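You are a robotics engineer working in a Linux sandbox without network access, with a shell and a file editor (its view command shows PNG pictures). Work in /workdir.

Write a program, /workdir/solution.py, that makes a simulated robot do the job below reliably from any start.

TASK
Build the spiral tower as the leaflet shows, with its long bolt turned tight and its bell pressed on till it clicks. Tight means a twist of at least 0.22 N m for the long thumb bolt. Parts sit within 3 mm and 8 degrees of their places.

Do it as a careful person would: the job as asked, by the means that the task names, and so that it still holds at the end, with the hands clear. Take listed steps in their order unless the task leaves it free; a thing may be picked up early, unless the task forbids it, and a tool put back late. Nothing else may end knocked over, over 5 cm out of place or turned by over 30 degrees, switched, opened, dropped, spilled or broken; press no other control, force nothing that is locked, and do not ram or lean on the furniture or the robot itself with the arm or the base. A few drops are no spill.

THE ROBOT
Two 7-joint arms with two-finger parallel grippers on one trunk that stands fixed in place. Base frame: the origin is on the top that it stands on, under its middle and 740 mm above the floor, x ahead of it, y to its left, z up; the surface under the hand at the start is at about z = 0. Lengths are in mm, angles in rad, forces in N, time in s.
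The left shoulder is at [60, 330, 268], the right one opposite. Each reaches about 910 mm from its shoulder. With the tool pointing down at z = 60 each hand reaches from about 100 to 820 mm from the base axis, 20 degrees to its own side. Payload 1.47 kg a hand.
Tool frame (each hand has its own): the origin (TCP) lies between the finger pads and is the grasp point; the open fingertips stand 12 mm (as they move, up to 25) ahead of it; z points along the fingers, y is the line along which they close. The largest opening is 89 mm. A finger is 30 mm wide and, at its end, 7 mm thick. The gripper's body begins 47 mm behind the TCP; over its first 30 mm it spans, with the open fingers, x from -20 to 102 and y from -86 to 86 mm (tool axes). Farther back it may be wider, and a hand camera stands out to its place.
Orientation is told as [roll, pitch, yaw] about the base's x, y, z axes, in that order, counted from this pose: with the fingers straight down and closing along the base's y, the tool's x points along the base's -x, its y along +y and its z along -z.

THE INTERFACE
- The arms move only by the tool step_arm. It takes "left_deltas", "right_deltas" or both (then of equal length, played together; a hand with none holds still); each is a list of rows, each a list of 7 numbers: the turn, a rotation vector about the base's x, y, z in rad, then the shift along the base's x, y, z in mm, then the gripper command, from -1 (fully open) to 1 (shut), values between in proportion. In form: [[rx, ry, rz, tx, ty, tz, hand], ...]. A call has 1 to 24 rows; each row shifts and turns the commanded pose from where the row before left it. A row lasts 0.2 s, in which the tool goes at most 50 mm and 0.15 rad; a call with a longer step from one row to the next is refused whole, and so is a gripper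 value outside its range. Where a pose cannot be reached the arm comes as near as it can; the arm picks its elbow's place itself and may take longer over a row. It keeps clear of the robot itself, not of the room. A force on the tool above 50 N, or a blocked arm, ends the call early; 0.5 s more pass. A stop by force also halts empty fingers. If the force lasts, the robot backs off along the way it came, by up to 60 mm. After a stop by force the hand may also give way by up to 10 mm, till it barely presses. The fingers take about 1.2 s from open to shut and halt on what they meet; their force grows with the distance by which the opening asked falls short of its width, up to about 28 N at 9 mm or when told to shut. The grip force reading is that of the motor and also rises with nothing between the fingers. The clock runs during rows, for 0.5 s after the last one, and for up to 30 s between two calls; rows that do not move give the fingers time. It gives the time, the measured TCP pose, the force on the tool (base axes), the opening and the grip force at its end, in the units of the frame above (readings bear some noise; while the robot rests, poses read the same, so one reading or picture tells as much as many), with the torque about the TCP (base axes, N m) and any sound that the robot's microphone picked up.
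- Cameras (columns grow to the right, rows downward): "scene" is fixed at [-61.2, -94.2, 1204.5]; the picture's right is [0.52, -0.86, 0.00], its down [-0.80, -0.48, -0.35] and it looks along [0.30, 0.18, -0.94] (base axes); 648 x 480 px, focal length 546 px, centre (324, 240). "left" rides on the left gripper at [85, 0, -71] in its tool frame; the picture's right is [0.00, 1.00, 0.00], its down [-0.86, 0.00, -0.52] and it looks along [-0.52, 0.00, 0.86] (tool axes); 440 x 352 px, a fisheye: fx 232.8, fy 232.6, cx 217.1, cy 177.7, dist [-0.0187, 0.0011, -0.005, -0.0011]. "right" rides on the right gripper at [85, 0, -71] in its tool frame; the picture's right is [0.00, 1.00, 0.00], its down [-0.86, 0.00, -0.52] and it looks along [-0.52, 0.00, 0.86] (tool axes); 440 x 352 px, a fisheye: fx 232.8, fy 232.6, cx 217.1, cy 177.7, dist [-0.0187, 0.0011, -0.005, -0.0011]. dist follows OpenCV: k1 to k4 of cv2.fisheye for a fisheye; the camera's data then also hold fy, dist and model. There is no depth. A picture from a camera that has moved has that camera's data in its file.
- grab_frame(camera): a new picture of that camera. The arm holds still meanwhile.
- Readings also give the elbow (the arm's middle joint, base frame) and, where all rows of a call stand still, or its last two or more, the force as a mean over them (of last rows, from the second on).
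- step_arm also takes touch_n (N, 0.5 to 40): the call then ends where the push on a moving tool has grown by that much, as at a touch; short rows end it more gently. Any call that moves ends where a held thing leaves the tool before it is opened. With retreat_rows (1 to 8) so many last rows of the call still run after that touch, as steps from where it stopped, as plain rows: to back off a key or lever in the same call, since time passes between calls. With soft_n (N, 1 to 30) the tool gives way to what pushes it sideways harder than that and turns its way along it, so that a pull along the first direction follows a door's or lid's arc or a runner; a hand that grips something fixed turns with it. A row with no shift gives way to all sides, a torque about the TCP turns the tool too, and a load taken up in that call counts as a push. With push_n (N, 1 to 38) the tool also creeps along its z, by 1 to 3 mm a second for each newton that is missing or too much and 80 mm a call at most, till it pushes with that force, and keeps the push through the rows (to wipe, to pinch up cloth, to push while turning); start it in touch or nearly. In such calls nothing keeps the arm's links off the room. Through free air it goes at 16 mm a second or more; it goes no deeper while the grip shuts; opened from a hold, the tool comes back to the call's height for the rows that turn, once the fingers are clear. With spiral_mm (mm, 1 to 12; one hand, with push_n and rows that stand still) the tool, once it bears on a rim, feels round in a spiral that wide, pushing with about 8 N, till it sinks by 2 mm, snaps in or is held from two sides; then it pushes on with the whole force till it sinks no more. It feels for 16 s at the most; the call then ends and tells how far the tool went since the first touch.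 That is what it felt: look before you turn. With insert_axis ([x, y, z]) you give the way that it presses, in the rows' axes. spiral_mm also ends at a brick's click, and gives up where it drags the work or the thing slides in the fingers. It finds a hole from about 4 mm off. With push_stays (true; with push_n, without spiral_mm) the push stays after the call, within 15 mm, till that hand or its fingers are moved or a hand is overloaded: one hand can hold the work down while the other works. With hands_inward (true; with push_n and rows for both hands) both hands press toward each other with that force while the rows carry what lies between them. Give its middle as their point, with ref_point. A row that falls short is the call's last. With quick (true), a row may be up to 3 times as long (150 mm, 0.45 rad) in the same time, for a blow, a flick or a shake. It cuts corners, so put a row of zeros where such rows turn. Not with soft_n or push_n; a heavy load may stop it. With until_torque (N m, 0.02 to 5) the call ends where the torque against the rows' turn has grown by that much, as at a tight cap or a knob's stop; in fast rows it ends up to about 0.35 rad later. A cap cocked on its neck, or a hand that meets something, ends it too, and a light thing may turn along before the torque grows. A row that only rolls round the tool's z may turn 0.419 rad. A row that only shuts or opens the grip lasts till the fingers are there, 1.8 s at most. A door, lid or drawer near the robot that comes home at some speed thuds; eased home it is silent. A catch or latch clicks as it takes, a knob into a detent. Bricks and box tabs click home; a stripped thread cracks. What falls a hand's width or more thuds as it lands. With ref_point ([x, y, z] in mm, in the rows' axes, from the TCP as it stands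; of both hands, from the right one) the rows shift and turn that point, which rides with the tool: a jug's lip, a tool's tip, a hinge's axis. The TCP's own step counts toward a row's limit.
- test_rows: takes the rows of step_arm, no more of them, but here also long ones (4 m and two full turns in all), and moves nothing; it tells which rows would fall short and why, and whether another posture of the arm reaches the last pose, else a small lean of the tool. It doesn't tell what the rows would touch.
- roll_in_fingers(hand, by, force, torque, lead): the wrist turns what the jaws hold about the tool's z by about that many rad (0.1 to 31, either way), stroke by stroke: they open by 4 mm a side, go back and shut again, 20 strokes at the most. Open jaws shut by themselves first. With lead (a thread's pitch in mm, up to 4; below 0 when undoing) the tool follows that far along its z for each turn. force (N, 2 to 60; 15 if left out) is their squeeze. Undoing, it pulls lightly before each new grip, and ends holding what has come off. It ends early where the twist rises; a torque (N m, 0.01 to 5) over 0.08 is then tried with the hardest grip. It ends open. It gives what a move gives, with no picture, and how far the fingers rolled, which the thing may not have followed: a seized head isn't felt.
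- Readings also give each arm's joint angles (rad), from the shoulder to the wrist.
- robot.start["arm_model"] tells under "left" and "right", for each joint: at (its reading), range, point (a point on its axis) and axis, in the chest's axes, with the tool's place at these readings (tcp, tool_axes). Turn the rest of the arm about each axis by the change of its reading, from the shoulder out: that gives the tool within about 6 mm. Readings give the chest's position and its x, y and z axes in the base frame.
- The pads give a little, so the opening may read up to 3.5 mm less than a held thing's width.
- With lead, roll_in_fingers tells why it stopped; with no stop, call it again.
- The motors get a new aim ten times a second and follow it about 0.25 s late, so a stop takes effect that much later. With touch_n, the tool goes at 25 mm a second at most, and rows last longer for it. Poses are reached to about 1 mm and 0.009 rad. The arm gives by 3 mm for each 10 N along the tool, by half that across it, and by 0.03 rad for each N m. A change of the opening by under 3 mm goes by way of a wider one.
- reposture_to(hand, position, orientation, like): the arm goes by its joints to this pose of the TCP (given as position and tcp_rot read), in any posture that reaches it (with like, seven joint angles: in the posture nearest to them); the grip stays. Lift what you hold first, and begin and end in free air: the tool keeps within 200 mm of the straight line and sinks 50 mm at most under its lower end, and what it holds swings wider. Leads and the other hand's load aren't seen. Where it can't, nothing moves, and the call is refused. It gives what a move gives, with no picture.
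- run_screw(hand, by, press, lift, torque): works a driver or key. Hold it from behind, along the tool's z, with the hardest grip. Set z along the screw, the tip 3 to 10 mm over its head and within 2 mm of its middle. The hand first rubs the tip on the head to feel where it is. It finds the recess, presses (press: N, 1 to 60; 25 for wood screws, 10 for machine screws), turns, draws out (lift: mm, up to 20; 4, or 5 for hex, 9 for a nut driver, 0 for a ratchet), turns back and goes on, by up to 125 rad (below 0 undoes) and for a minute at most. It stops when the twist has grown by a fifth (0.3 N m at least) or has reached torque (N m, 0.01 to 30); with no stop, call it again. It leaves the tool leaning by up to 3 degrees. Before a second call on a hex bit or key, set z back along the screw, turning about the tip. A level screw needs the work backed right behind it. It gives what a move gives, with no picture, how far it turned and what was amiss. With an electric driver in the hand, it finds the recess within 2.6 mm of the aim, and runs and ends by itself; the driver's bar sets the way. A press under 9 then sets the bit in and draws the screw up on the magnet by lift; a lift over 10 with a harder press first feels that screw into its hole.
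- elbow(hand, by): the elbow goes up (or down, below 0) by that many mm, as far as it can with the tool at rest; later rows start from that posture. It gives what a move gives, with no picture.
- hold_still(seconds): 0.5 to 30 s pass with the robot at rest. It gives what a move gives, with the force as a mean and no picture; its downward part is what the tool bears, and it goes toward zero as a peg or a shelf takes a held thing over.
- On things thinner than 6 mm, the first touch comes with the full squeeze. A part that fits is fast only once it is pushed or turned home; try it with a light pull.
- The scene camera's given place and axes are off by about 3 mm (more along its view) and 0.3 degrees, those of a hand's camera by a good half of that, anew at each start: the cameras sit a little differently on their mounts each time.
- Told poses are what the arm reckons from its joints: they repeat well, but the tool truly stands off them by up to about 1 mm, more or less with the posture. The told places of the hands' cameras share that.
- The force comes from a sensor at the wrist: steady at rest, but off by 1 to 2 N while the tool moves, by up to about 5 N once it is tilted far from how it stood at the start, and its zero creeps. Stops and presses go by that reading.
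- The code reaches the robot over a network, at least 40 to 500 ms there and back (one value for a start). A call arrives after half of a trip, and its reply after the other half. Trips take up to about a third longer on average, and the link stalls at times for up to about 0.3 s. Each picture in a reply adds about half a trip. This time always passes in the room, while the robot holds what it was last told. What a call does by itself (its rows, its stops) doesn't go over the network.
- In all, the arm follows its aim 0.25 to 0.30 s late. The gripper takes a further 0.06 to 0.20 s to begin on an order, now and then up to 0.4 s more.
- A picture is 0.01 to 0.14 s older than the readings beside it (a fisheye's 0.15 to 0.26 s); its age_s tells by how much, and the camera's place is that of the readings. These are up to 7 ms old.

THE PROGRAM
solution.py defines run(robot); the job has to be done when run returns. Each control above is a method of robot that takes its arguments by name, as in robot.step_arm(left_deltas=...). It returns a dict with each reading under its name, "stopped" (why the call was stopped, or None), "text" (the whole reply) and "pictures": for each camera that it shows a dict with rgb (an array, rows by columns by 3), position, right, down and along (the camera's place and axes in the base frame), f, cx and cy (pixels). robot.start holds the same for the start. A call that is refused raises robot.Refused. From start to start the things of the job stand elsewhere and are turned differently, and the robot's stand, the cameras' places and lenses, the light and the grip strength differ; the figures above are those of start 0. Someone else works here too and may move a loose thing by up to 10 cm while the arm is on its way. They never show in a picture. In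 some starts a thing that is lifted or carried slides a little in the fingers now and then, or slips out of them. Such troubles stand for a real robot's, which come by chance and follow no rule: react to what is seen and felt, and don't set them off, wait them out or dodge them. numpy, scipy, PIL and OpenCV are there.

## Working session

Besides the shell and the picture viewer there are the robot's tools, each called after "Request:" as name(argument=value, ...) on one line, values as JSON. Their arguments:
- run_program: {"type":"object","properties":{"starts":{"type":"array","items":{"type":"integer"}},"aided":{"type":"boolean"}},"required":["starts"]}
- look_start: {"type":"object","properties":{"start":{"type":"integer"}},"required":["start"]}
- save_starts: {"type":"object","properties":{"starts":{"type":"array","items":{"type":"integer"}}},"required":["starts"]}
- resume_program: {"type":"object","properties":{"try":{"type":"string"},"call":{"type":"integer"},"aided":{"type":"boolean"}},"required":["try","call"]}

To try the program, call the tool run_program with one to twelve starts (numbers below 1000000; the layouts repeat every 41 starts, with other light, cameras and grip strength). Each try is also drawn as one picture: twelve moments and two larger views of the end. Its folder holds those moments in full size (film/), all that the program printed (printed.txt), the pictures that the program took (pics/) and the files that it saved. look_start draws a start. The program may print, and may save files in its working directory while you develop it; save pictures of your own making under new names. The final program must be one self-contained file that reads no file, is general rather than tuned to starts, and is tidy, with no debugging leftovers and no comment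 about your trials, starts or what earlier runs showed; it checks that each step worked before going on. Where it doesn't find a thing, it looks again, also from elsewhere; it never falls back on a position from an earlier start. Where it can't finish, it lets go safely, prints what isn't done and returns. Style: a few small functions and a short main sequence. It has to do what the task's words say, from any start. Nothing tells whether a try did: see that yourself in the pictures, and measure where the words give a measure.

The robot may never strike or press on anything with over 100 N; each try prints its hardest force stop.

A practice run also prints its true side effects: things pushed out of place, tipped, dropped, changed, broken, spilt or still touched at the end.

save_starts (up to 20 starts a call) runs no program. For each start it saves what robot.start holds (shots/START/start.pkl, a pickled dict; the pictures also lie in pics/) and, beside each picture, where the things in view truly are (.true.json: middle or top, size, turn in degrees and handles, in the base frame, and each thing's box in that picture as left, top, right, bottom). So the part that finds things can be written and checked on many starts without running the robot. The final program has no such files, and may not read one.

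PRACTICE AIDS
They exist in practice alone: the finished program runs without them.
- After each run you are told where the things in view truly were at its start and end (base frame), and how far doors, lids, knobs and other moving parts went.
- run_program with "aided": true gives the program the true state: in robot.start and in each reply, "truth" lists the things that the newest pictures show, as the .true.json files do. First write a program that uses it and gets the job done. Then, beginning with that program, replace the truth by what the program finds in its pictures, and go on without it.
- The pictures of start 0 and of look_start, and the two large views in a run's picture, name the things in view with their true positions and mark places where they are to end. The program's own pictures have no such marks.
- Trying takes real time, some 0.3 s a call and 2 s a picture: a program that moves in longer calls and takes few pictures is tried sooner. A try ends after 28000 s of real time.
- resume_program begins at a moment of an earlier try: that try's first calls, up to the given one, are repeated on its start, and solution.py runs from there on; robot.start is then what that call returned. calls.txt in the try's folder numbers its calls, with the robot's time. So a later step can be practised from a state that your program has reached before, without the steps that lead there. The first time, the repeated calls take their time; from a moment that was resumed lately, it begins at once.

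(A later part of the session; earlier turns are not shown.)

```bash
cd /workdir && cat src/c_vision.py src/d_find.py
```

```text
# ---------------------------------------------------------------- pictures

SHAKE = np.random.default_rng(0)


def fill(canvas, polygons, values):
    for polygon, value in zip(np.round(np.asarray(polygons)[..., ::-1] * 8).astype(np.int32), values):
        cv2.fillConvexPoly(canvas, polygon, value, cv2.LINE_8, 3)
    return canvas


def square(size):
    return np.ones((int(size) // 2 * 2 + 1,) * 2, np.uint8)


class View:
    """A picture from a hand's fisheye camera; hidden holds triangles that block its sight."""

    def __init__(self, picture, arm, hidden=()):
        self.lens, self.arm, self.hidden = picture, arm, list(hidden)
        self.told = np.eye(4)
        axes = np.column_stack([picture[k] for k in ("right", "down", "along")])
        self.told[:3, :3] = Rotation.from_matrix(axes).as_matrix()
        self.told[:3, 3] = picture["position"]
        self.frame = self.told @ arm.mount
        self.rgb = cv2.GaussianBlur(picture["rgb"].astype(np.float32), (0, 0), 0.6)
        self.tone = 40 * np.log(self.rgb + 40)
        gy, gx = np.gradient(self.tone, axis=(0, 1))
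        xx, xy, yy = (cv2.GaussianBlur((a * b).sum(2), (0, 0), 0.7) for a, b in ((gx, gx), (gx, gy), (gy, gy)))
        self.grain = np.dstack([xx - yy, 2 * xy]) / (xx + yy + 4)[..., None]

    @property
    def eye(self):
        return self.frame[:3, 3]

    def project(self, points):
        p = (points - self.eye) @ self.frame[:3, :3]
        r = np.maximum(norm(p[..., :2]), 1e-9)
        angle = np.minimum(np.arctan2(r, p[..., 2]), 1.3)
        bent = angle * np.polyval([*self.lens["dist"][::-1], 1], angle ** 2)
        scale = (bent / r)[..., None] * (self.lens["f"], self.lens["fy"])
        return p[..., :2] * scale + (self.lens["cx"], self.lens["cy"])

    def shows(self, pixels):
        off = pixels - (self.lens["cx"], self.lens["cy"])
        return (norm(off) < 222) & np.all((pixels > 3) & (pixels < np.array(self.rgb.shape[1::-1]) - 4), -1)

    def covered(self, points, tris):
        """Which of the points lie behind one of the triangles."""
        tris = tris - self.eye
        tris = tris[np.linalg.det(tris) < -1e-3]
        rays = (points - self.eye) * (1 - 0.6 / norm(points - self.eye))[:, None]
        a, b, c = np.linalg.inv(tris).transpose(2, 0, 1).astype(np.float32) @ rays.T.astype(np.float32)
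        return ((a > 0) & (b > 0) & (c > 0) & (a + b + c > 1)).any(0)

    def edges(self, shape, T):
        """Indices of the shape's edge points that can be seen when it stands at T."""
        rays = shape.points - apply(inv(T), self.eye)
        left, right = np.sum(rays * shape.left, 1) < 0, np.sum(rays * shape.right, 1) < 0
        index = np.flatnonzero((left ^ right) | (left & shape.sharp))
        index = index[self.shows(self.project(apply(T, shape.points[index])))]
        for tris in [*self.hidden, apply(T, shape.tris)]:
            index = index[~self.covered(apply(T, shape.points[index]), tris)]
        return index

    def across(self, shape, T, index):
        """Pixels of edge points, and the picture's unit vectors across those edges."""
        pixels = self.project(apply(T, shape.points[index]))
        along = self.project(apply(T, shape.points[index] + 0.5 * shape.tangents[index])) - pixels
        return pixels, along[:, ::-1] * (1, -1) / np.maximum(norm(along), 1e-6)[:, None]

    def agreement(self, pixels, normals):
        """Mean over edge points of how clearly the picture shows a line of their direction (up to 1)."""
        grain = cv2.remap(self.grain, pixels.astype(np.float32), None, cv2.INTER_LINEAR)
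        nx, ny = normals.T
        return np.sum(grain[..., 0] * (nx * nx - ny * ny) + grain[..., 1] * 2 * nx * ny, -1) / (len(nx) + 10)

    def gaps(self, pixels, normals, reach):
        """How far across each edge the picture's own line lies, and the weight that it deserves."""
        steps = np.arange(-reach - 1, reach + 1.01, 0.5)
        spots = pixels[:, None] + steps[:, None] * normals[:, None]
        along = (normals[:, ::-1] * (1, -1))[:, None]
        tone = sum(cv2.remap(self.tone, (spots + k * along).astype(np.float32), None, cv2.INTER_CUBIC)
                   for k in (-1, 0, 1)) / 3
        slope = norm(tone[:, 2:] - tone[:, :-2])
        before, peak, after = slope[:, :-2], slope[:, 1:-1], slope[:, 2:]
        clear = peak ** 2 / (peak ** 2 + 4.0) * ((peak >= before) & (peak > after))
        gap = steps[2:-2] + 0.25 * (before - after) / np.minimum(before - 2 * peak + after, -1e-6)
        best = np.arange(len(pixels)), np.argmax(clear * np.exp(-2 * (steps[2:-2] / reach) ** 2), 1)
        gap = np.clip(gap[best], -reach, reach)
        return gap, clear[best] / (1 + (gap / (0.35 * reach)) ** 2) ** 2

    def equations(self, shape, T, reach):
        """For each visible edge point: its place, pixels moved per mm of shift, gap and weight."""
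        index = self.edges(shape, T)
        if not len(index):
            return np.zeros((0, 3)), np.zeros((0, 3)), np.zeros(0), np.zeros(0)
        points = apply(T, shape.points[index])
        pixels, normals = self.across(shape, T, index)
        slope = np.stack([np.sum((self.project(points + 0.1 * e) - pixels) * normals, 1) / 0.1
                          for e in np.eye(3)], 1)
        return (points, slope, *self.gaps(pixels, normals, reach))


def match(view, shape, T):
    """How well the picture shows the shape at T, from about 0 to 1."""
    index = view.edges(shape, T)
    if not len(index):
        return 0.0
    pixels, normals = view.across(shape, T, index)
    return view.agreement(pixels[None], normals)[0]


def shading(view, shape, T):
    """The share of the light and shade within the shape's outline that the slopes of its faces explain."""
    tris, normals = apply(T, shape.tris), shape.normals @ T[:3, :3].T
    order = np.argsort(-norm(tris.mean(1) - view.eye))
    order = order[np.linalg.det(tris[order] - view.eye) < 0]
    hidden = np.any([view.covered(tris[order].mean(1), other) for other in view.hidden], 0)
    canvas = np.zeros(view.rgb.shape[:2], np.float32)
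    face = fill(canvas, view.project(tris[order])[..., ::-1], ((order + 1) * ~hidden).tolist()).astype(int)
    inside = cv2.erode(np.uint8(face > 0), square(3)) > 0
    if inside.sum() < 60:
        return 0.0
    slopes = np.c_[normals, normals[:, 2] ** 2][face - 1].astype(np.float32) * (face > 0)[..., None]
    X, tone = np.c_[cv2.GaussianBlur(slopes, (0, 0), 0.9)[inside], np.ones(inside.sum())], view.tone[inside].mean(1)
    return 1 - np.var(tone - X @ np.linalg.lstsq(X, tone, rcond=None)[0]) / (np.var(tone) + 0.1)


def shuffle(view, shape, T, span, turn, frame=None):
    """The best pose on a grid of shifts in a frame's xy plane and of turns about its z; by default a level frame."""
    frame = pose(*T[:3, 3]) if frame is None else frame
    shifts = np.array(list(itertools.product(np.linspace(-span, span, 15), repeat=2))) @ frame[:3, :2].T
    size = norm(apply(inv(frame) @ T, shape.corners)[:, :2]).max()
    steps, best = int(np.ceil(turn * max(size, 25) / 2.5)), (-1, T)
    for angle in np.linspace(-turn, turn, 2 * steps + 1):
        turned = frame @ pose(yaw=angle) @ inv(frame) @ T
        index = view.edges(shape, turned)
        if len(index):
            pixels = view.project(apply(turned, shape.points[index]) + shifts[:, None])
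            scores = view.agreement(pixels, view.across(shape, turned, index)[1])
            best = max(best, (scores.max(), pose(*shifts[scores.argmax()]) @ turned), key=lambda option: option[0])
    return best[1]


def refine(views, shape, T, doubt, reaches=(4, 3, 3, 2, 2, 2)):
    """The pose at which the shape's edges lie on the pictures' lines; doubt tells how far off T may be."""
    expected, stiffness = T, np.diag(1 / np.square(doubt))
    for reach in reaches:
        H, b = stiffness.copy(), stiffness @ twist_between(T, expected)
        for view in views:
            points, slope, gap, weight = view.equations(shape, T, reach)
            J = np.c_[slope, np.cross(points - T[:3, 3], slope)]
            H += J.T @ (J * weight[:, None])
            b += J.T @ (weight * gap)
        T = nudged(T, np.linalg.solve(H, b))
    return T


def evidence(views, shape, T):
    """How strongly the pictures' lines and shades bear out a pose; more so if much of the shape is in sight."""
    return sum((match(view, shape, T) + shading(view, shape, T) - 0.35) * len(view.edges(shape, T)) ** 0.4
               for view in views)


def best_fit(views, shape, poses, possible, rival):
    """The better of a rival (evidence, pose) and the fit found from these poses by refining and shaking them."""
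    best, idle = (-1e9, poses[0]), 0
    spread = np.repeat([3.5, min(0.15, 7 / norm(shape.corners - shape.centre).max())], 3)
    while idle < (4 if best[0] > 0.6 * rival[0] else 1):
        fits = [refine(views, shape, T, 3 * spread, (8, 6, 5, 4, 3, 2, 2)) for T in poses]
        scored = [(evidence(views, shape, T), T) for T in fits if possible(T)]
        before, best = best[0], max([best] + scored, key=lambda fit: fit[0])
        idle = 0 if best[0] > before + 0.02 * abs(before) + 0.1 else idle + 1
        poses = [nudged(best[1] @ pose(*shape.centre), SHAKE.normal(size=6) * spread * scale) @ pose(*-shape.centre)
                 for scale in (0.6, 1, 1, 2) * 3]
    return max(rival, best, key=lambda fit: fit[0])


def calibrate(views, shape, T):
    """How a camera really sits on its hand, and where the shape lies, from views all round it."""
    doubt = np.array([30, 30, 0.5, 1e-3, 1e-3, 0.3, 3, 3, 3, 0.007, 0.007, 0.007])
    total = np.zeros(12)
    for reach in (10, 8, 8, 6, 6, 4, 3, 3, 2, 2):
        H, b = np.diag(1 / doubt ** 2), -total / doubt ** 2
        for view in views:
            view.frame = view.told @ nudged(np.eye(4), total[6:])
            points, slope, gap, weight = view.equations(shape, T, reach)
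            axes = view.frame[:3, :3]
            J = np.c_[slope, np.cross(points - T[:3, 3], slope),
                      -slope @ axes, -np.cross(points - view.eye, slope) @ axes]
            H += J.T @ (J * weight[:, None])
            b += J.T @ (weight * gap)
        step = np.linalg.solve(H, b)
        T, total = nudged(T, step[:6]), total + step
    return nudged(np.eye(4), total[6:]), T


# ---------------------------------------------------------------- finding things from above

CELL, MAP_LEVEL = 2.0, 8.0
MAP_CORNER, MAP_SIZE = np.array([-200.0, -1100.0]), np.array([1200, 2100])
PLACES = np.dstack([*np.indices((MAP_SIZE / CELL).astype(int)), np.ones((MAP_SIZE / CELL).astype(int))])
PLACES = PLACES * (CELL, CELL, MAP_LEVEL) + (*MAP_CORNER, 0)


def median(light, size):
    return cv2.medianBlur((light * 45).astype(np.uint8), size) / 45


def ramp_up(value, low, high):
    return np.clip((value - low) / (high - low), 0, 1)


def overlap(sure, outline):
    """Shared area of a colour and an outline over their joint area, counted near the outline."""
    shared = np.sum(sure * outline)
    return shared / (outline.sum() + np.sum(sure * cv2.dilate(outline, square(9))) - shared)


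class Plan:
    """A view laid flat on the table, with how surely each cell shows each colour."""

    def __init__(self, view):
        self.view = view
        coarse, size = PLACES[1::3, 1::3], PLACES.shape[1::-1]
        pixels, steep = view.project(coarse), (view.eye[2] - MAP_LEVEL) / norm(coarse - view.eye)
        seen = view.shows(pixels) & (steep > 0.45)
        for tris in view.hidden:
            seen[seen] = ~view.covered(coarse[seen], tris)
        pixels, self.steep, seen = (cv2.resize(layer.astype(np.float32), size) for layer in (pixels, steep, seen))
        self.seen = cv2.erode(seen, square(3)) > 0.99
        r, g, b = np.log(cv2.remap(view.rgb, pixels, None, cv2.INTER_LINEAR) + 8).transpose(2, 0, 1)
        self.warmth, self.light = r - b, (r + g + b) / 3
        self.colours = {name: np.float16(sure * self.seen) for name, sure in self.sort(r - b, g - (r + b) / 2).items()}

    def sort(self, warm, green):
        grey = ramp_up(warm, -0.4, -0.2) * ramp_up(warm, 0.45, 0.3) * ramp_up(green, 0.3, 0.15)
        table = self.seen & (grey > 0.9)
        table = table if table.sum() > 500 else self.seen
        tint = warm - np.quantile(warm[table], 0.3)
        table = table & (tint < 0.06)
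        ground = median(np.where(table, self.light, np.median(self.light[table])), 71)
        around, near = median(self.light, 27), median(self.light, 9)
        gold = ramp_up(green - 0.13 * warm, 0.02, 0.06) * ramp_up(warm, 0.1, 0.3) * ramp_up(green - warm, 0.1, -0.1)
        orange = np.maximum(ramp_up(warm, 0.75, 0.95), ramp_up(warm, 0.25, 0.5) * ramp_up(green, 0.03, -0.02))
        return {"green": ramp_up(green, 0.4, 0.7) * ramp_up(green - warm, 0, 0.2),
                "blue": ramp_up(warm, -0.3, -0.45) * ramp_up(green, 0.3, 0.15),
                "brass": cv2.dilate(gold, square(3)) * 0.7 + 0.3 * gold,
                "orange": orange * (1 - gold),
                "wood": ramp_up(warm, 0.25, 0.4) * ramp_up(warm, 1.1, 0.95) * ramp_up(green, 0.25, 0.18),
                "white": grey * ramp_up(self.light - ground + 2 * np.clip(tint, -0.05, 0.12), 0.1, 0.35),
                "black": ramp_up(around - self.light, 0.4, 0.75) * ramp_up(abs(warm), 0.65, 0.4) * (green < 0.3),
                "steel": ramp_up(abs(self.light - near), 0.05, 0.25) * ramp_up(warm, -0.55, -0.35) * (warm < 0.3)}

    def cast(self, points):
        """The cells at which these points appear."""
        eye = self.view.eye
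        flat = eye[:2] + (points[..., :2] - eye[:2]) * (eye[2] - MAP_LEVEL) / (eye[2] - points[..., 2:])
        return (flat - MAP_CORNER) / CELL

    def outline(self, tris, corner, size):
        """The share of each cell of a window that the triangles cover."""
        tris = tris[np.linalg.det(tris - self.view.eye) < 0]
        fine = fill(np.zeros(np.multiply(size, 3), np.uint8), (self.cast(tris) - corner) * 3 + 1, itertools.repeat(1))
        return cv2.resize(fine.astype(np.float32), tuple(size[::-1]), interpolation=cv2.INTER_AREA)

    def without(self, parts, only=None):
        """A copy in which these parts, or only their pieces of one colour, have no colour."""
        taken = np.zeros(self.seen.shape, np.uint8)
        for part in parts:
            for colour, tris in part.kind.coats:
                if only in (None, colour):
                    fill(taken, self.cast(apply(part.T, tris)), itertools.repeat(1))
        free, rest = cv2.dilate(taken, square(5)) == 0, copy.copy(self)
        rest.colours = {name: sure * free for name, sure in self.colours.items()}
        return rest

    def blobs(self, colour, least):
        """Middle and half size of each patch of a colour that has at least so many cells."""
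        mask = cv2.morphologyEx((self.colours[colour] > 0.5).astype(np.uint8), cv2.MORPH_CLOSE, square(3))
        stats = cv2.connectedComponentsWithStats(mask)[2][1:]
        return [(np.array([top + h // 2, left + w // 2]), max(w, h) // 2)
                for left, top, w, h, area in stats if area > max(least, 17)]

    def best_pose(self, kind, rest, middle, half):
        """The pose near a patch at which a part explains most of its colour, and how well (0 to 1)."""
        eye, anchor = self.view.eye, apply(rest, kind.coats[0][1].reshape(-1, 3))
        anchor = (anchor.min(0) + anchor.max(0)) / 2
        spot = eye[:2] + (middle * CELL + MAP_CORNER - eye[:2]) * (eye[2] - anchor[2]) / (eye[2] - MAP_LEVEL)
        centred = pose(-anchor[0], -anchor[1]) @ rest
        size = norm(apply(centred, kind.shape.corners)[:, :2]).max()
        span = 2 * PI if abs(rest[2, 2]) < 0.99 else 2 * PI / (kind.turns or np.inf)
        best, slack = (-np.inf, 0.0, rest), half // 2 + 4
        for yaw in np.linspace(0, span, int(span * size / 6) + 1, endpoint=False):
            T = pose(*spot, 0, yaw) @ centred
            cells = self.cast(apply(T, kind.shape.corners))
            corner = np.floor(cells.min(0)).astype(int) - 4
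            extent = np.ceil(cells.max(0)).astype(int) + 5 - corner
            if np.any(corner < slack) or np.any(corner + extent + slack > self.seen.shape):
                continue
            window = tuple(slice(c - slack, c + e + slack) for c, e in zip(corner, extent))
            layers = [(self.colours[colour][window], self.outline(apply(T, tris), corner, extent))
                      for colour, tris in kind.coats]
            gain = sum(cv2.matchTemplate((sure - 0.4 * self.seen[window]).astype(np.float32), outline, cv2.TM_CCORR)
                       for sure, outline in layers)
            if gain.max() > best[0]:
                i, j = np.unravel_index(gain.argmax(), gain.shape)
                share = np.prod([overlap(sure[i:i + extent[0], j:j + extent[1]], outline) for sure, outline in layers])
                best = gain.max(), share ** (1 / len(layers)), pose((i - slack) * CELL, (j - slack) * CELL) @ T
        return best[1:]

    def sightings(self, kind, heights, fallen):
        """(overlap, part) for each place at which a part of this kind could lie; a fallen one in any way, on anything."""
        least = 0.1 * np.prod(np.sort(np.ptp(kind.coats[0][1].reshape(-1, 3), axis=0))[1:]) / CELL ** 2
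        found, plan = [], self
        for _ in range(2):
            for middle, half in plan.blobs(kind.colour, least):
                point = PLACES[tuple(middle)]
                levels, top = [heights.floor(point) * (kind not in (BASE, TRAY))], heights.met(self.view.eye, point)
                levels += [top] * bool(fallen and 40 < top < 200)
                for rest, level in itertools.product(resting_poses(kind)[:None if fallen else 1], levels):
                    share, T = plan.best_pose(kind, raised(rest, level), middle, half)
                    if share > 0.3:
                        found.append((share, Part(kind, T)))
            plan = self.without([part for _, part in found])
        return found


def border(plans, axis, start, end):
    """The clearest long straight line on the bare table between two places on a base axis, or None."""
    steps = []
    for plan in plans:
        busy = ~plan.seen | (sum(plan.colours[c] for c in ("blue", "green", "orange")) > 0.3)
        bare = (cv2.dilate(busy.astype(np.uint8), square(11)) == 0) & (PLACES[..., 0] > 150)
        bare &= (PLACES[..., 0] < 650) if axis else (abs(PLACES[..., 1]) < 800)
        shade = np.stack([plan.light, 3 * plan.warmth])
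        step = np.roll(shade, 2, axis + 1) - np.roll(shade, -2, axis + 1)
        middle = np.ma.median(np.ma.array(step, mask=np.stack([~bare] * 2)), 2 - axis)
        steps.append(abs(middle.filled(0)).sum(0) * (bare.sum(1 - axis) > 60))
    places = np.arange(len(steps[0])) * CELL + MAP_CORNER[axis]
    score = np.max(steps, 0) * ((places - start) * (places - end) < 0)
    lines = places[score > max(0.15, 0.5 * score.max())]
    return min(lines, key=lambda line: abs(line - start), default=None)


def find_leaflet(plans):
    """Where the lower edge of the leaflet stands: the broad pale patch at the far side of the table."""
    paper = sum(p.colours["white"] * p.steep for p in plans) / (sum(p.seen * p.steep for p in plans) + 1e-6)
    half = int(LEAFLET_WIDTH / 2 / CELL)
    pattern = np.full((30, 2 * half + 40), -1, np.float32)
    pattern[15:, 20:-20] = 1
    score = cv2.filter2D(paper.astype(np.float32), -1, pattern)
    score *= (abs(PLACES[..., 0] - 520) < 110) & (abs(PLACES[..., 1]) < 400)
    return pose(*PLACES[np.unravel_index(score.argmax(), score.shape)][:2])


@functools.lru_cache(None)
def resting_poses(kind):
    """The ways in which a part can lie on a level surface, the usual one first."""
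    middle, faces = kind.shape.centre, ConvexHull(kind.shape.corners).equations
    heights = -faces[:, :3] @ middle - faces[:, 3]
    downs = [] if kind is BOLT else [-UP]
    for down, height in sorted(zip(faces[:, :3], heights), key=lambda face: face[1]):
        stable = np.all(faces[:, :3] @ (middle + height * down) + faces[:, 3] < 0.01)
        if kind.turns != 1:
            down = np.array([-norm(down[:2]), 0, down[2]])
        if stable and all(down @ other < 0.85 for other in downs):
            downs.append(down)
    return [grounded(kind, pose(pitch=-np.arccos(np.clip(-z, -1, 1))) @ pose(yaw=PI - np.arctan2(y, x - 1e-9)))
            for x, y, z in downs]


def grounded(kind, T, level=0.0):
    """The pose, raised or lowered until the part's lowest point is at this level."""
    return raised(T, level - apply(T, kind.shape.corners)[:, 2].min())


def unspun(kind, T):
    """The same pose told more plainly: a round part on its side has its x up, and the collar is never upside down."""
    T = T @ pose(z=8, roll=PI) if kind is COLLAR and T[2, 2] < 0 else T
    return T @ pose(yaw=np.arctan2(T[2, 1], T[2, 0])) if not kind.turns and abs(T[2, 2]) < 0.9 else T


def lies_as_usual(kind, T):
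    return resting_poses(kind)[0][2, :3] @ T[2, :3] > 0.98


class Part:
    """A thing on the bench and what is known of it."""

    def __init__(self, kind, T, lost=False):
        self.kind, self.T, self.lost = kind, T, lost
        self.step = None                 # the step of the leaflet that it fills
        self.tried = []                  # the moves by which it has been reached for
        self.held = self.origin = None   # its pose in the hand, and where it was picked up
        self.width = self.clarity = 0.0  # the hand's opening, and how well it matched its picture then

    @property
    def tris(self):
        return apply(self.T, self.kind.shape.tris)

    @property
    def middle(self):
        return apply(self.T, self.kind.shape.corners.min(0) / 2 + self.kind.shape.corners.max(0) / 2)

    def turned_round(self):
        return pose(*self.middle, PI) @ pose(*-self.middle) @ self.T

    def turned_over(self):
        middle = apply(inv(self.T), self.middle)
        return self.T @ pose(*middle, roll=PI) @ pose(*-middle)

    def overlaps(self, other):
        a, b = (cv2.convexHull(p.tris.reshape(-1, 3)[:, :2].astype(np.float32)) for p in (self, other))
        return cv2.intersectConvexConvex(a, b)[0] > 0.6 * min(cv2.contourArea(a), cv2.contourArea(b))


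def polish(view, kind, T, span=5):
    """A rough pose, shifted and turned on the level until it fits the picture's lines."""
    turn = 0.02 if kind in (BASE, BOLT, TRAY) else 0.12 * bool(kind.turns or T[2, 2] < 0.9)
    return refine([view], kind.shape, shuffle(view, kind.shape, T, span, turn), [3, 3, 0.05, 1e-3, 1e-3, 0.1])


def swung(T, shift):
    """The bolt's pose after a swing about its knob that shifts its tip so."""
    return nudged(T @ pose(z=151), np.r_[0, 0, 0, np.cross(shift, T[:3, 2]) / 151]) @ pose(z=-151)


def find_tip(view, T):
    """The bolt's pose from a view of its tip before the collar: an even strip of steel with brass round its end."""
    across = np.cross(T[:3, 2], view.eye - T[:3, 3])
    axes = np.array([across, np.cross(across, T[:3, 2])]) / norm(across)
    T = max((swung(T, x * axes[0]) for x in np.arange(-15, 15.1, 0.75)), key=lambda T: match(view, BOLT.shape, T))
    shifts = np.array(list(itertools.product(np.arange(-1.5, 1.6, 0.5), np.arange(-12, 12.1, 0.5)))) @ axes

    def tones(xs, ys):
        pixels = view.project(T[:3, 3] + shifts[:, None] + np.array([(x, y) for y in ys for x in xs]) @ axes)
        return cv2.remap(view.tone, pixels.astype(np.float32), None, cv2.INTER_LINEAR).reshape(-1, len(ys), len(xs), 3)

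    def contrast(a, b):
        return norm(a - b) / (norm(a - b) + 10)

    def yellowness(tone):
        return np.clip((tone[..., 0] - tone[..., 2]) / 15, 0, 1).mean((1, 2))

    middle, length = (-1.5, 0, 1.5), np.linspace(-6, 0.5, 8)
    strip, beside, beyond = tones(middle, length), tones((-4, 4), length), tones(middle, (3.5, 4.5, 5.5))
    steel = strip.mean(1, keepdims=True)
    score = (contrast(beside, strip[:, :, ::2]).mean((1, 2)) + contrast(beyond, steel).mean((1, 2))
             - 1.3 * contrast(strip, steel).max(1).mean(1) + 0.45 * (yellowness(beyond) - yellowness(strip)))
    return swung(T, shifts[score.argmax()])


def spot(plans, kinds, known, heights, fallen=False):
    """Parts of the wanted kinds (one entry each) that the plans show apart from the known ones, the surest first."""
    found, wanted = [], list(kinds)
    for colour in dict.fromkeys(kind.colour for kind in wanted):
        options = []
        for plan in (plan.without(known + found, colour if fallen else None) for plan in plans):
            for kind in dict.fromkeys(kind for kind in wanted if kind.colour == colour):
                for share, part in plan.sightings(kind, heights, fallen):
                    if heights.walls.enclose(part.middle):
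                        part.T = polish(plan.view, kind, part.T)
                        options.append((share * match(plan.view, kind.shape, part.T), part))
        note(colour, [(p.kind.name[:7], *map(int, p.middle), int(q*100)) for q, p in sorted(options, key=lambda o: -o[0])[:6] if q > .08])  # DEV
        for quality, part in sorted(options, key=lambda option: -option[0]):
            taken = any(other.kind.colour == colour and part.overlaps(other) for other in found)
            if quality > (0.06 if fallen else 0.13) and part.kind in wanted and not taken:
                wanted.remove(part.kind)
                found.append(part)
    return found
```

Request:
run_program(starts=[31,32,33,34,35], aided=false)

```text
start 31: the program ran to its end; ended at 1191 s after 656 calls; force stops 0; side effects: none; picture: runs/034_start31/film.png
truly, at the start (base frame, mm): spiral tower base middle [219.0, -3.0, 14.0], turned -161.0 degrees; foot drum middle [575.0, -295.0, 15.0], turned 81.0 degrees; catch cup middle [182.0, -195.0, 8.0], turned 91.0 degrees; run-out chute middle [164.0, -301.0, 17.0], turned 117.0 degrees; spiral ramp middle [425.0, -32.0, 11.0], turned -167.0 degrees; spiral ramp middle [314.0, 404.0, 15.0], turned 2.0 degrees; spiral ramp middle [293.0, -317.0, 15.0], turned 93.0 degrees; spiral ramp middle [426.0, 272.0, 15.0], turned 4.0 degrees; spiral ramp middle [557.0, 292.0, 11.0], turned -76.0 degrees; spiral ramp middle [203.0, 422.0, 15.0], turned 13.0 degrees; spiral ramp middle [330.0, 262.0, 15.0], turned 3.0 degrees; funnel bracket middle [152.0, -430.0, 11.0], turned -52.0 degrees; brass collar middle [577.0, -421.0, 4.0], turned 172.0 degrees; ball funnel middle [295.0, -406.0, 20.0], turned 153.0 degrees; bell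 post middle [380.0, -457.0, 26.0], turned 117.0 degrees; long thumb bolt middle [447.0, -217.0, 16.0], turned 28.0 degrees
truly, at the end (base frame, mm): spiral tower base middle [218.0, -3.0, 14.0], turned -161.0 degrees; catch cup middle [151.0, 7.0, 30.0], turned 97.0 degrees; run-out chute middle [212.0, 29.0, 39.0], turned -160.0 degrees; spiral ramp middle [277.0, 4.0, 57.0], turned -161.0 degrees; spiral ramp middle [243.0, -7.0, 93.0], turned 19.0 degrees; spiral ramp middle [276.0, 4.0, 105.0], turned -161.0 degrees; spiral ramp middle [244.0, -7.0, 69.0], turned 19.0 degrees; spiral ramp middle [276.0, 4.0, 129.0], turned -161.0 degrees; spiral ramp middle [243.0, -7.0, 117.0], turned 19.0 degrees; spiral ramp middle [277.0, 4.0, 81.0], turned -161.0 degrees; funnel bracket middle [276.0, -16.0, 141.0], turned -161.0 degrees; brass collar middle [260.0, -2.0, 156.0], turned -123.0 degrees; ball funnel middle [294.0, -31.0, 160.0], turned -143.0 degrees; long thumb bolt middle [260.0, -2.0, 99.0], turned -35.0 degrees; brass bell middle [151.0, 8.0, 56.0], turned 75.0 degrees

start 32: the program ran to its end; ended at 1209 s after 712 calls; force stops 0; side effects: none; picture: runs/034_start32/film.png
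truly, at the start (base frame, mm): spiral tower base middle [302.0, 36.0, 14.0], turned 1.0 degrees; foot drum middle [236.0, -226.0, 19.0], turned -79.0 degrees; catch cup middle [221.0, -443.0, 8.0], turned -96.0 degrees; run-out chute middle [422.0, -278.0, 21.0], turned -10.0 degrees; spiral ramp middle [208.0, 304.0, 15.0], turned 7.0 degrees; spiral ramp middle [291.0, 491.0, 15.0], turned 3.0 degrees; spiral ramp middle [315.0, -187.0, 15.0], turned 3.0 degrees; spiral ramp middle [401.0, 320.0, 15.0], turned 3.0 degrees; spiral ramp middle [503.0, 370.0, 11.0], turned 55.0 degrees; spiral ramp middle [196.0, 446.0, 15.0], turned 5.0 degrees; spiral ramp middle [304.0, 313.0, 15.0], turned 2.0 degrees; funnel bracket middle [244.0, -324.0, 15.0], turned -97.0 degrees; brass collar middle [150.0, -156.0, 4.0], turned -68.0 degrees; ball funnel middle [135.0, -229.0, 16.0], turned 113.0 degrees; bell post middle [296.0, -493.0, 22.0], turned 103.0 degrees; long thumb bolt middle [329.0, -379.0, 11.0], turned -40.0 degrees
truly, at the end (base frame, mm): spiral tower base middle [303.0, 37.0, 14.0], turned 1.0 degrees; catch cup middle [364.0, 7.0, 30.0], turned -21.0 degrees; run-out chute middle [298.0, 6.0, 39.0], turned 1.0 degrees; spiral ramp middle [245.0, 50.0, 105.0], turned 0.0 degrees; spiral ramp middle [280.0, 50.0, 117.0], turned -180.0 degrees; spiral ramp middle [245.0, 49.0, 57.0], turned 1.0 degrees; spiral ramp middle [280.0, 50.0, 69.0], turned -179.0 degrees; spiral ramp middle [245.0, 50.0, 129.0], turned 0.0 degrees; spiral ramp middle [280.0, 50.0, 93.0], turned -180.0 degrees; spiral ramp middle [245.0, 50.0, 81.0], turned 1.0 degrees; funnel bracket middle [251.0, 69.0, 141.0], turned 0.0 degrees; ball funnel middle [239.0, 89.0, 160.0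], turned 159.0 degrees; long thumb bolt middle [262.0, 50.0, 99.0], turned -48.0 degrees; brass bell middle [363.0, 6.0, 56.0], turned 93.0 degrees

start 33: the program ran to its end; ended at 1141 s after 646 calls; force stops 0; side effects: none; picture: runs/034_start33/film.png
truly, at the start (base frame, mm): spiral tower base middle [200.0, 88.0, 14.0], turned 10.0 degrees; foot drum middle [569.0, -197.0, 15.0], turned -75.0 degrees; catch cup middle [283.0, -446.0, 8.0], turned 42.0 degrees; run-out chute middle [376.0, -16.0, 17.0], turned -170.0 degrees; spiral ramp middle [441.0, 147.0, 11.0], turned 6.0 degrees; spiral ramp middle [366.0, 472.0, 15.0], turned -4.0 degrees; spiral ramp middle [400.0, -248.0, 15.0], turned -169.0 degrees; spiral ramp middle [463.0, 330.0, 15.0], turned -2.0 degrees; spiral ramp middle [463.0, 471.0, 15.0], turned 1.0 degrees; spiral ramp middle [258.0, 362.0, 15.0], turned 171.0 degrees; spiral ramp middle [366.0, 330.0, 15.0], turned -3.0 degrees; funnel bracket middle [555.0, -391.0, 11.0], turned -105.0 degrees; brass collar middle [237.0, -307.0, 8.0], turned 53.0 degrees; ball funnel middle [460.0, 20.0, 16.0], turned -69.0 degrees; bell post middle [224.0, -120.0, 26.0], turned 80.0 degrees; long thumb bolt middle [284.0, -162.0, 13.0], turned -39.0 degrees
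truly, at the end (base frame, mm): spiral tower base middle [199.0, 93.0, 14.0], turned 8.0 degrees; foot drum middle [158.0, 100.0, 37.0], turned -52.0 degrees; catch cup middle [263.0, 70.0, 30.0], turned 122.0 degrees; run-out chute middle [199.0, 60.0, 39.0], turned 8.0 degrees; spiral ramp middle [140.0, 97.0, 57.0], turned 8.0 degrees; spiral ramp middle [176.0, 102.0, 117.0], turned -172.0 degrees; spiral ramp middle [141.0, 97.0, 105.0], turned 8.0 degrees; spiral ramp middle [176.0, 102.0, 93.0], turned -172.0 degrees; spiral ramp middle [141.0, 97.0, 129.0], turned 8.0 degrees; spiral ramp middle [175.0, 102.0, 69.0], turned -172.0 degrees; spiral ramp middle [140.0, 97.0, 81.0], turned 8.0 degrees; funnel bracket middle [145.0, 117.0, 141.0], turned 7.0 degrees; brass collar middle [158.0, 100.0, 156.0], turned 60.0 degrees; ball funnel middle [131.0, 135.0, 160.0], turned -62.0 degrees; bell post middle [263.0, 69.0, 36.0], turned 146.0 degrees; long thumb bolt middle [158.0, 100.0, 99.0], turned 139.0 degrees

start 34: the program ran to its end; ended at 2610 s after 1152 calls; force stops 0; side effects: none; picture: runs/034_start34/film.png
truly, at the start (base frame, mm): spiral tower base middle [333.0, -109.0, 14.0], turned -90.0 degrees; foot drum middle [375.0, -365.0, 19.0], turned -82.0 degrees; catch cup middle [174.0, -416.0, 8.0], turned -60.0 degrees; run-out chute middle [402.0, -289.0, 21.0], turned -79.0 degrees; spiral ramp middle [169.0, 135.0, 11.0], turned 176.0 degrees; spiral ramp middle [366.0, 272.0, 15.0], turned -4.0 degrees; spiral ramp middle [478.0, -642.0, 11.0], turned -170.0 degrees; spiral ramp middle [463.0, 130.0, 15.0], turned -2.0 degrees; spiral ramp middle [568.0, 256.0, 11.0], turned 73.0 degrees; spiral ramp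 middle [247.0, 275.0, 15.0], turned 122.0 degrees; spiral ramp middle [366.0, 130.0, 15.0], turned -3.0 degrees; funnel bracket middle [167.0, -148.0, 11.0], turned 129.0 degrees; brass collar middle [192.0, -264.0, 4.0], turned -14.0 degrees; ball funnel middle [463.0, -174.0, 16.0], turned 75.0 degrees; bell post middle [400.0, -581.0, 22.0], turned 97.0 degrees; long thumb bolt middle [249.0, -555.0, 13.0], turned 10.0 degrees
truly, at the end (base frame, mm): spiral tower base middle [333.0, -112.0, 14.0], turned -90.0 degrees; catch cup middle [302.0, -171.0, 30.0], turned -28.0 degrees; run-out chute middle [301.0, -107.0, 39.0], turned -90.0 degrees; spiral ramp middle [346.0, -54.0, 81.0], turned -90.0 degrees; spiral ramp middle [347.0, -89.0, 93.0], turned 91.0 degrees; spiral ramp middle [346.0, -54.0, 129.0], turned -89.0 degrees; spiral ramp middle [346.0, -89.0, 69.0], turned 90.0 degrees; spiral ramp middle [346.0, -54.0, 105.0], turned -89.0 degrees; spiral ramp middle [347.0, -89.0, 117.0], turned 91.0 degrees; spiral ramp middle [346.0, -54.0, 57.0], turned -90.0 degrees; funnel bracket middle [365.0, -61.0, 141.0], turned -89.0 degrees; brass collar middle [346.0, -71.0, 156.0], turned 9.0 degrees; ball funnel middle [385.0, -48.0, 160.0], turned 51.0 degrees; long thumb bolt middle [346.0, -71.0, 99.0], turned -46.0 degrees; brass bell middle [302.0, -172.0, 56.0], turned 65.0 degrees

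start 35: the program ran to its end; ended at 953 s after 530 calls; force stops 0; side effects: none; picture: runs/034_start35/film.png
truly, at the start (base frame, mm): spiral tower base middle [332.0, 83.0, 14.0], turned -92.0 degrees; foot drum middle [181.0, 113.0, 15.0], turned 106.0 degrees; catch cup middle [406.0, -396.0, 8.0], turned 88.0 degrees; run-out chute middle [582.0, -345.0, 17.0], turned -3.0 degrees; spiral ramp middle [262.0, 279.0, 15.0], turned 174.0 degrees; spiral ramp middle [346.0, 476.0, 15.0], turned 1.0 degrees; spiral ramp middle [365.0, -137.0, 15.0], turned 3.0 degrees; spiral ramp middle [454.0, 342.0, 15.0], turned 3.0 degrees; spiral ramp middle [442.0, 482.0, 15.0], turned 6.0 degrees; spiral ramp middle [235.0, 497.0, 15.0], turned 29.0 degrees; spiral ramp middle [357.0, 334.0, 15.0], turned 2.0 degrees; funnel bracket middle [167.0, -86.0, 11.0], turned 99.0 degrees; brass collar middle [591.0, -266.0, 4.0], turned -55.0 degrees; ball funnel middle [479.0, 65.0, 16.0], turned 53.0 degrees; bell post middle [564.0, -202.0, 22.0], turned 27.0 degrees; long thumb bolt middle [208.0, -251.0, 12.0], turned 68.0 degrees
truly, at the end (base frame, mm): spiral tower base middle [332.0, 86.0, 14.0], turned -91.0 degrees; foot drum middle [345.0, 126.0, 37.0], turned 89.0 degrees; catch cup middle [300.0, 26.0, 30.0], turned 163.0 degrees; run-out chute middle [300.0, 90.0, 39.0], turned -91.0 degrees; spiral ramp middle [345.0, 143.0, 57.0], turned -90.0 degrees; spiral ramp middle [345.0, 108.0, 93.0], turned 90.0 degrees; spiral ramp middle [346.0, 143.0, 81.0], turned -90.0 degrees; spiral ramp middle [345.0, 108.0, 69.0], turned 90.0 degrees; spiral ramp middle [345.0, 143.0, 129.0], turned -90.0 degrees; spiral ramp middle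 [345.0, 108.0, 117.0], turned 90.0 degrees; spiral ramp middle [345.0, 143.0, 105.0], turned -90.0 degrees; funnel bracket middle [364.0, 136.0, 141.0], turned -90.0 degrees; brass collar middle [345.0, 125.0, 156.0], turned 6.0 degrees; ball funnel middle [384.0, 148.0, 160.0], turned 24.0 degrees; long thumb bolt middle [345.0, 125.0, 99.0], turned 44.0 degrees; brass bell middle [299.0, 26.0, 56.0], turned 13.0 degrees
```

```bash
cd /workdir; for s in 31 32 33 34 35; do echo == $s; cat runs/034_start$s/printed.txt; ls runs/034_start$s runs/034_start$s/film | tr '\n' ' '; done; python -c "
from PIL import Image
im=Image.open('runs/034_start33/film.png'); print(im.size)"
```

```text
== 31
runs/034_start31: calls.txt film film.png pics printed.txt solution.py  runs/034_start31/film: 00_0s.png 01_45s.png 02_75s.png 03_150s.png 04_191s.png 05_269s.png 06_335s.png 07_493s.png 08_612s.png 09_840s.png 10_1035s.png 11_1191s.png == 32
runs/034_start32: calls.txt film film.png pics printed.txt solution.py  runs/034_start32/film: 00_0s.png 01_45s.png 02_75s.png 03_144s.png 04_200s.png 05_282s.png 06_353s.png 07_486s.png 08_664s.png 09_948s.png 10_1054s.png 11_1209s.png == 33
runs/034_start33: calls.txt film film.png pics printed.txt solution.py  runs/034_start33/film: 00_0s.png 01_34s.png 02_67s.png 03_138s.png 04_192s.png 05_288s.png 06_356s.png 07_490s.png 08_677s.png 09_909s.png 10_1026s.png 11_1141s.png == 34
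runs/034_start34: calls.txt film film.png pics printed.txt solution.py  runs/034_start34/film: 00_0s.png 01_64s.png 02_145s.png 03_228s.png 04_333s.png 05_534s.png 06_775s.png 07_1207s.png 08_1451s.png 09_1796s.png 10_2105s.png 11_2610s.png == 35
runs/034_start35: calls.txt film film.png pics printed.txt solution.py  runs/034_start35/film: 00_0s.png 01_30s.png 02_71s.png 03_142s.png 04_178s.png 05_224s.png 06_283s.png 07_349s.png 08_434s.png 09_599s.png 10_795s.png 11_953s.png (1280, 1000)
```

View /workdir/runs/034_start33/film.png

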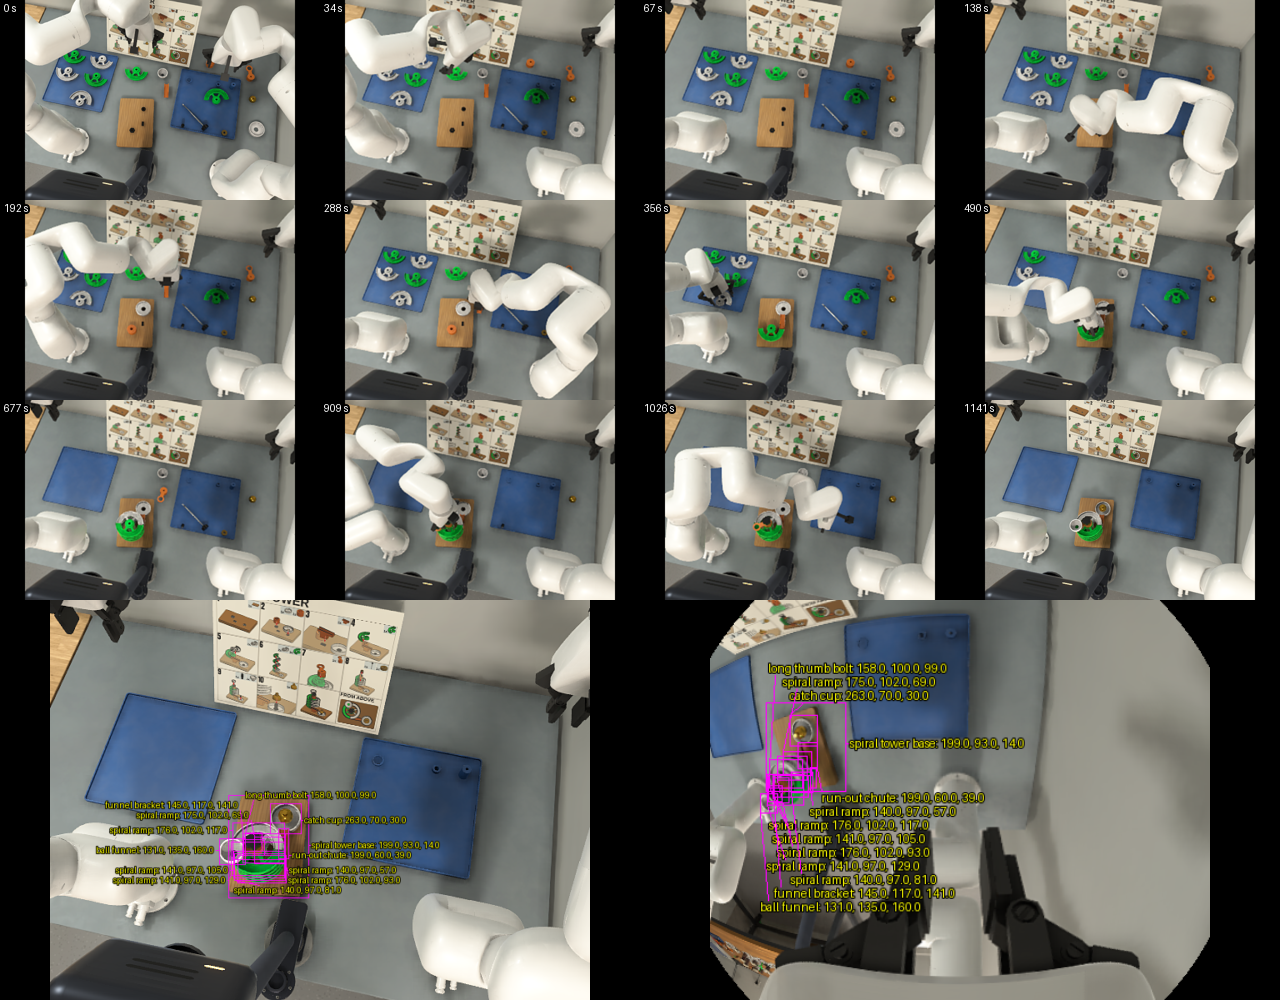

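View /workdir/runs/034_start34/film.png

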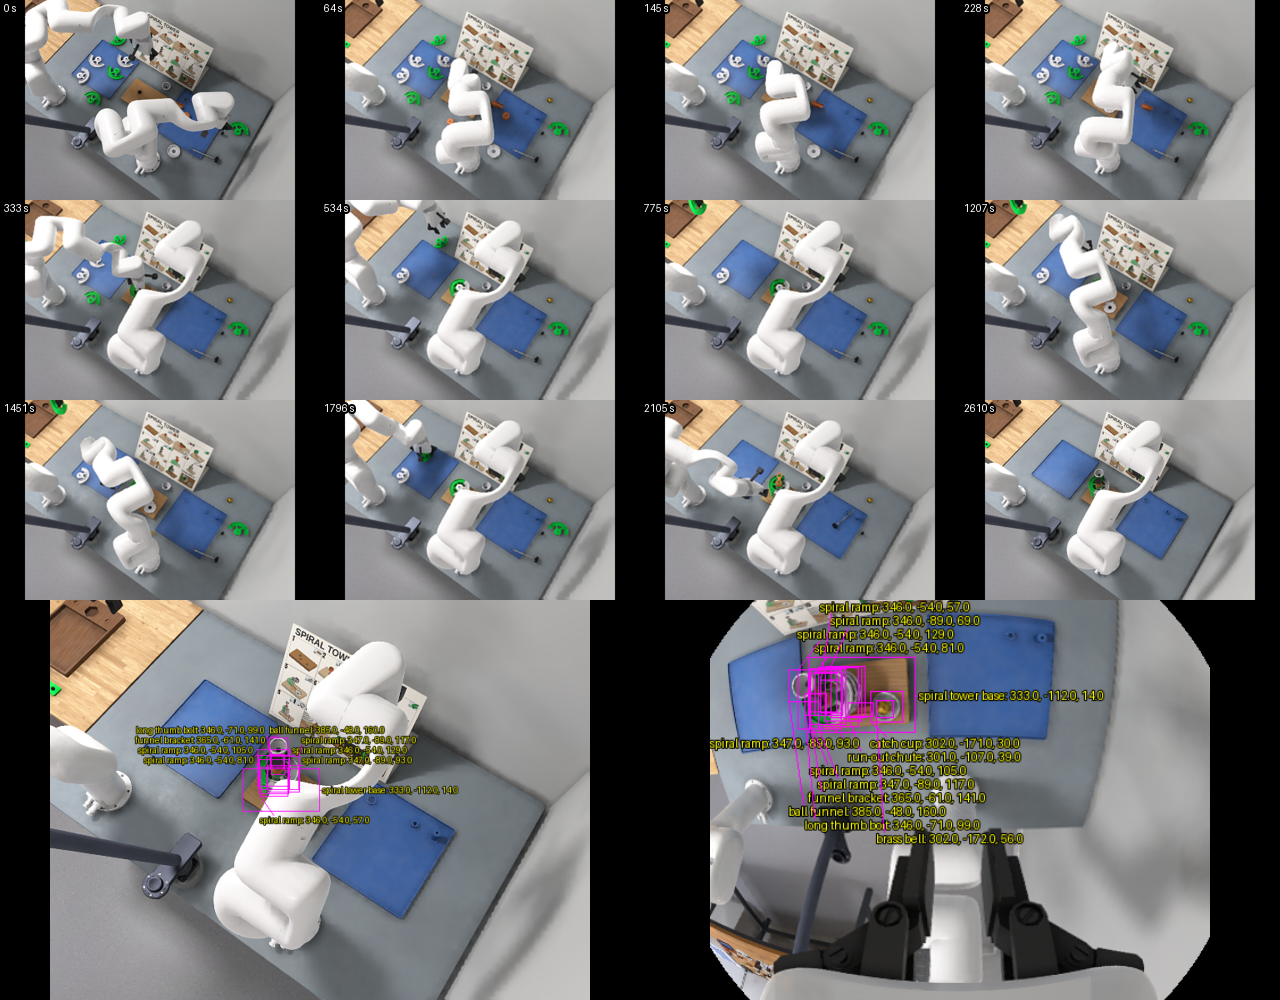

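```bash
cd /workdir/runs/034_start34 && ls pics | wc -l; ls pics | grep png | tr '\n' ' ' | cut -c1-3000; echo; awk '$2>520 && $2<680' calls.txt | awk '{printf "%s:%s:%s ", $1,$2,substr($4,1,4)}'; python -c "
from PIL import Image
fs=['05_534s','06_775s','07_1207s','08_1451s']
ims=[Image.open('film/'+f+'.png').convert('RGB') for f in fs]; w,h=ims[0].size; print(w,h)
o=Image.new('RGB',(2*w,2*h))
for i,im in enumerate(ims): o.paste(im,((i%2)*w,(i//2)*h))
o.save('/workdir/tmp/m.png')"
```

```text
474
000_left.png 000_right.png 000_scene.png 005_right.png 008_right.png 012_right.png 015_right.png 020_left.png 024_left.png 027_left.png 031_left.png 034_left.png 038_left.png 041_left.png 046_right.png 050_right.png 053_right.png 057_right.png 062_right.png 071_right.png 077_right.png 088_right.png 095_right.png 1001_right.png 1004_right.png 1008_right.png 1016_right.png 1021_right.png 1031_left.png 1038_left.png 1046_right.png 1049_right.png 104_right.png 1055_left.png 1059_right.png 1063_right.png 1070_right.png 1075_right.png 1085_right.png 1092_right.png 1097_right.png 1100_right.png 1103_right.png 110_right.png 1114_right.png 1120_left.png 1128_left.png 1134_right.png 1141_right.png 1146_right.png 1154_right.png 1160_right.png 1167_right.png 1172_right.png 1181_right.png 1187_right.png 1197_right.png 1202_right.png 1211_right.png 121_right.png 132_right.png 138_right.png 146_right.png 151_right.png 156_right.png 159_right.png 164_left.png 168_right.png 173_right.png 180_right.png 186_right.png 195_right.png 202_left.png 213_left.png 218_left.png 228_left.png 234_left.png 245_left.png 250_left.png 260_left.png 266_right.png 277_right.png 282_right.png 288_right.png 295_left.png 305_left.png 311_left.png 318_left.png 325_left.png 332_left.png 341_left.png 344_left.png 350_right.png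 355_left.png 360_left.png 371_left.png 376_left.png 388_left.png 391_left.png 394_left.png 398_right.png 404_left.png 412_left.png 417_left.png 427_left.png 430_left.png 434_left.png 438_right.png 443_left.png 446_left.png 450_right.png 455_left.png 458_left.png 461_left.png 464_left.png 468_left.png 471_left.png 474_left.png 479_right.png 482_right.png 485_right.png 488_right.png 492_left.png 495_left.png 498_left.png 501_left.png 505_right.png 509_left.png 513_left.png 516_left.png 519_left.png 523_right.png 526_right.png 530_right.png 533_right.png 537_left.png 540_left.png 543_left.png 547_left.png 552_right.png 557_right.png 563_left.png 566_left.png 569_left.png 573_right.png 576_right.png 579_right.png 583_right.png 587_left.png 590_left.png 593_left.png 596_left.png 600_right.png 604_left.png 608_left.png 611_left.png 614_left.png 617_left.png 621_right.png 624_right.png 629_left.png 633_right.png 636_right.png 639_right.png 642_right.png 645_right.png 648_right.png 651_right.png 655_right.png 659_left.png 662_left.png 665_left.png 668_left.png 672_right.png 676_left.png 679_left.png 683_left.png 686_left.png 690_right.png 693_right.png 696_right.png 699_right.png 703_left.png 706_left.png 709_left.png 712_left.png 717_right.png 722_right.png 726_left.png 729_left.png 732_left.png 737_right.png 740_right.png 743_right.png 746_right.png 750_left.png 753_left.png 756_left.png 759_left.png 763_right.png 767_left.png 771_left.png 779_left.png 784_left.png 793_left.png 799_right.png 808_right.png 813_right.png 819_right.png 825_right.png 835_right.png 840_right.png 847_right.png 855_left.png 865_left.png 870_left.png 881_left.png 887_left.png 900_right.png 904_ri

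321:534.5:step 322:536.4:repo 323:537.2:step 324:537.3:grab 325:568.1:step 326:570.2:step 327:571.0:step 328:571.8:step 329:572.5:step 330:573.3:step 331:575.5:step 332:576.7:step 333:577.5:step 334:577.5:grab 335:581.1:step 336:585.4:repo 337:587.0:step 338:587.7:step 339:587.8:grab 340:590.4:step 341:592.2:step 342:593.3:step 343:594.5:step 344:595.6:step 345:597.0:step 346:598.3:step 347:602.0:repo 348:603.8:step 349:604.6:step 350:604.7:grab 351:608.4:repo 352:609.1:step 353:609.2:grab 354:615.4:repo 355:616.1:step 356:616.2:grab 357:619.9:repo 358:623.5:repo 359:624.3:step 360:624.4:grab 361:656.0:step 362:659.6:repo 363:661.5:repo 364:662.3:step 365:662.4:grab 640 400
```

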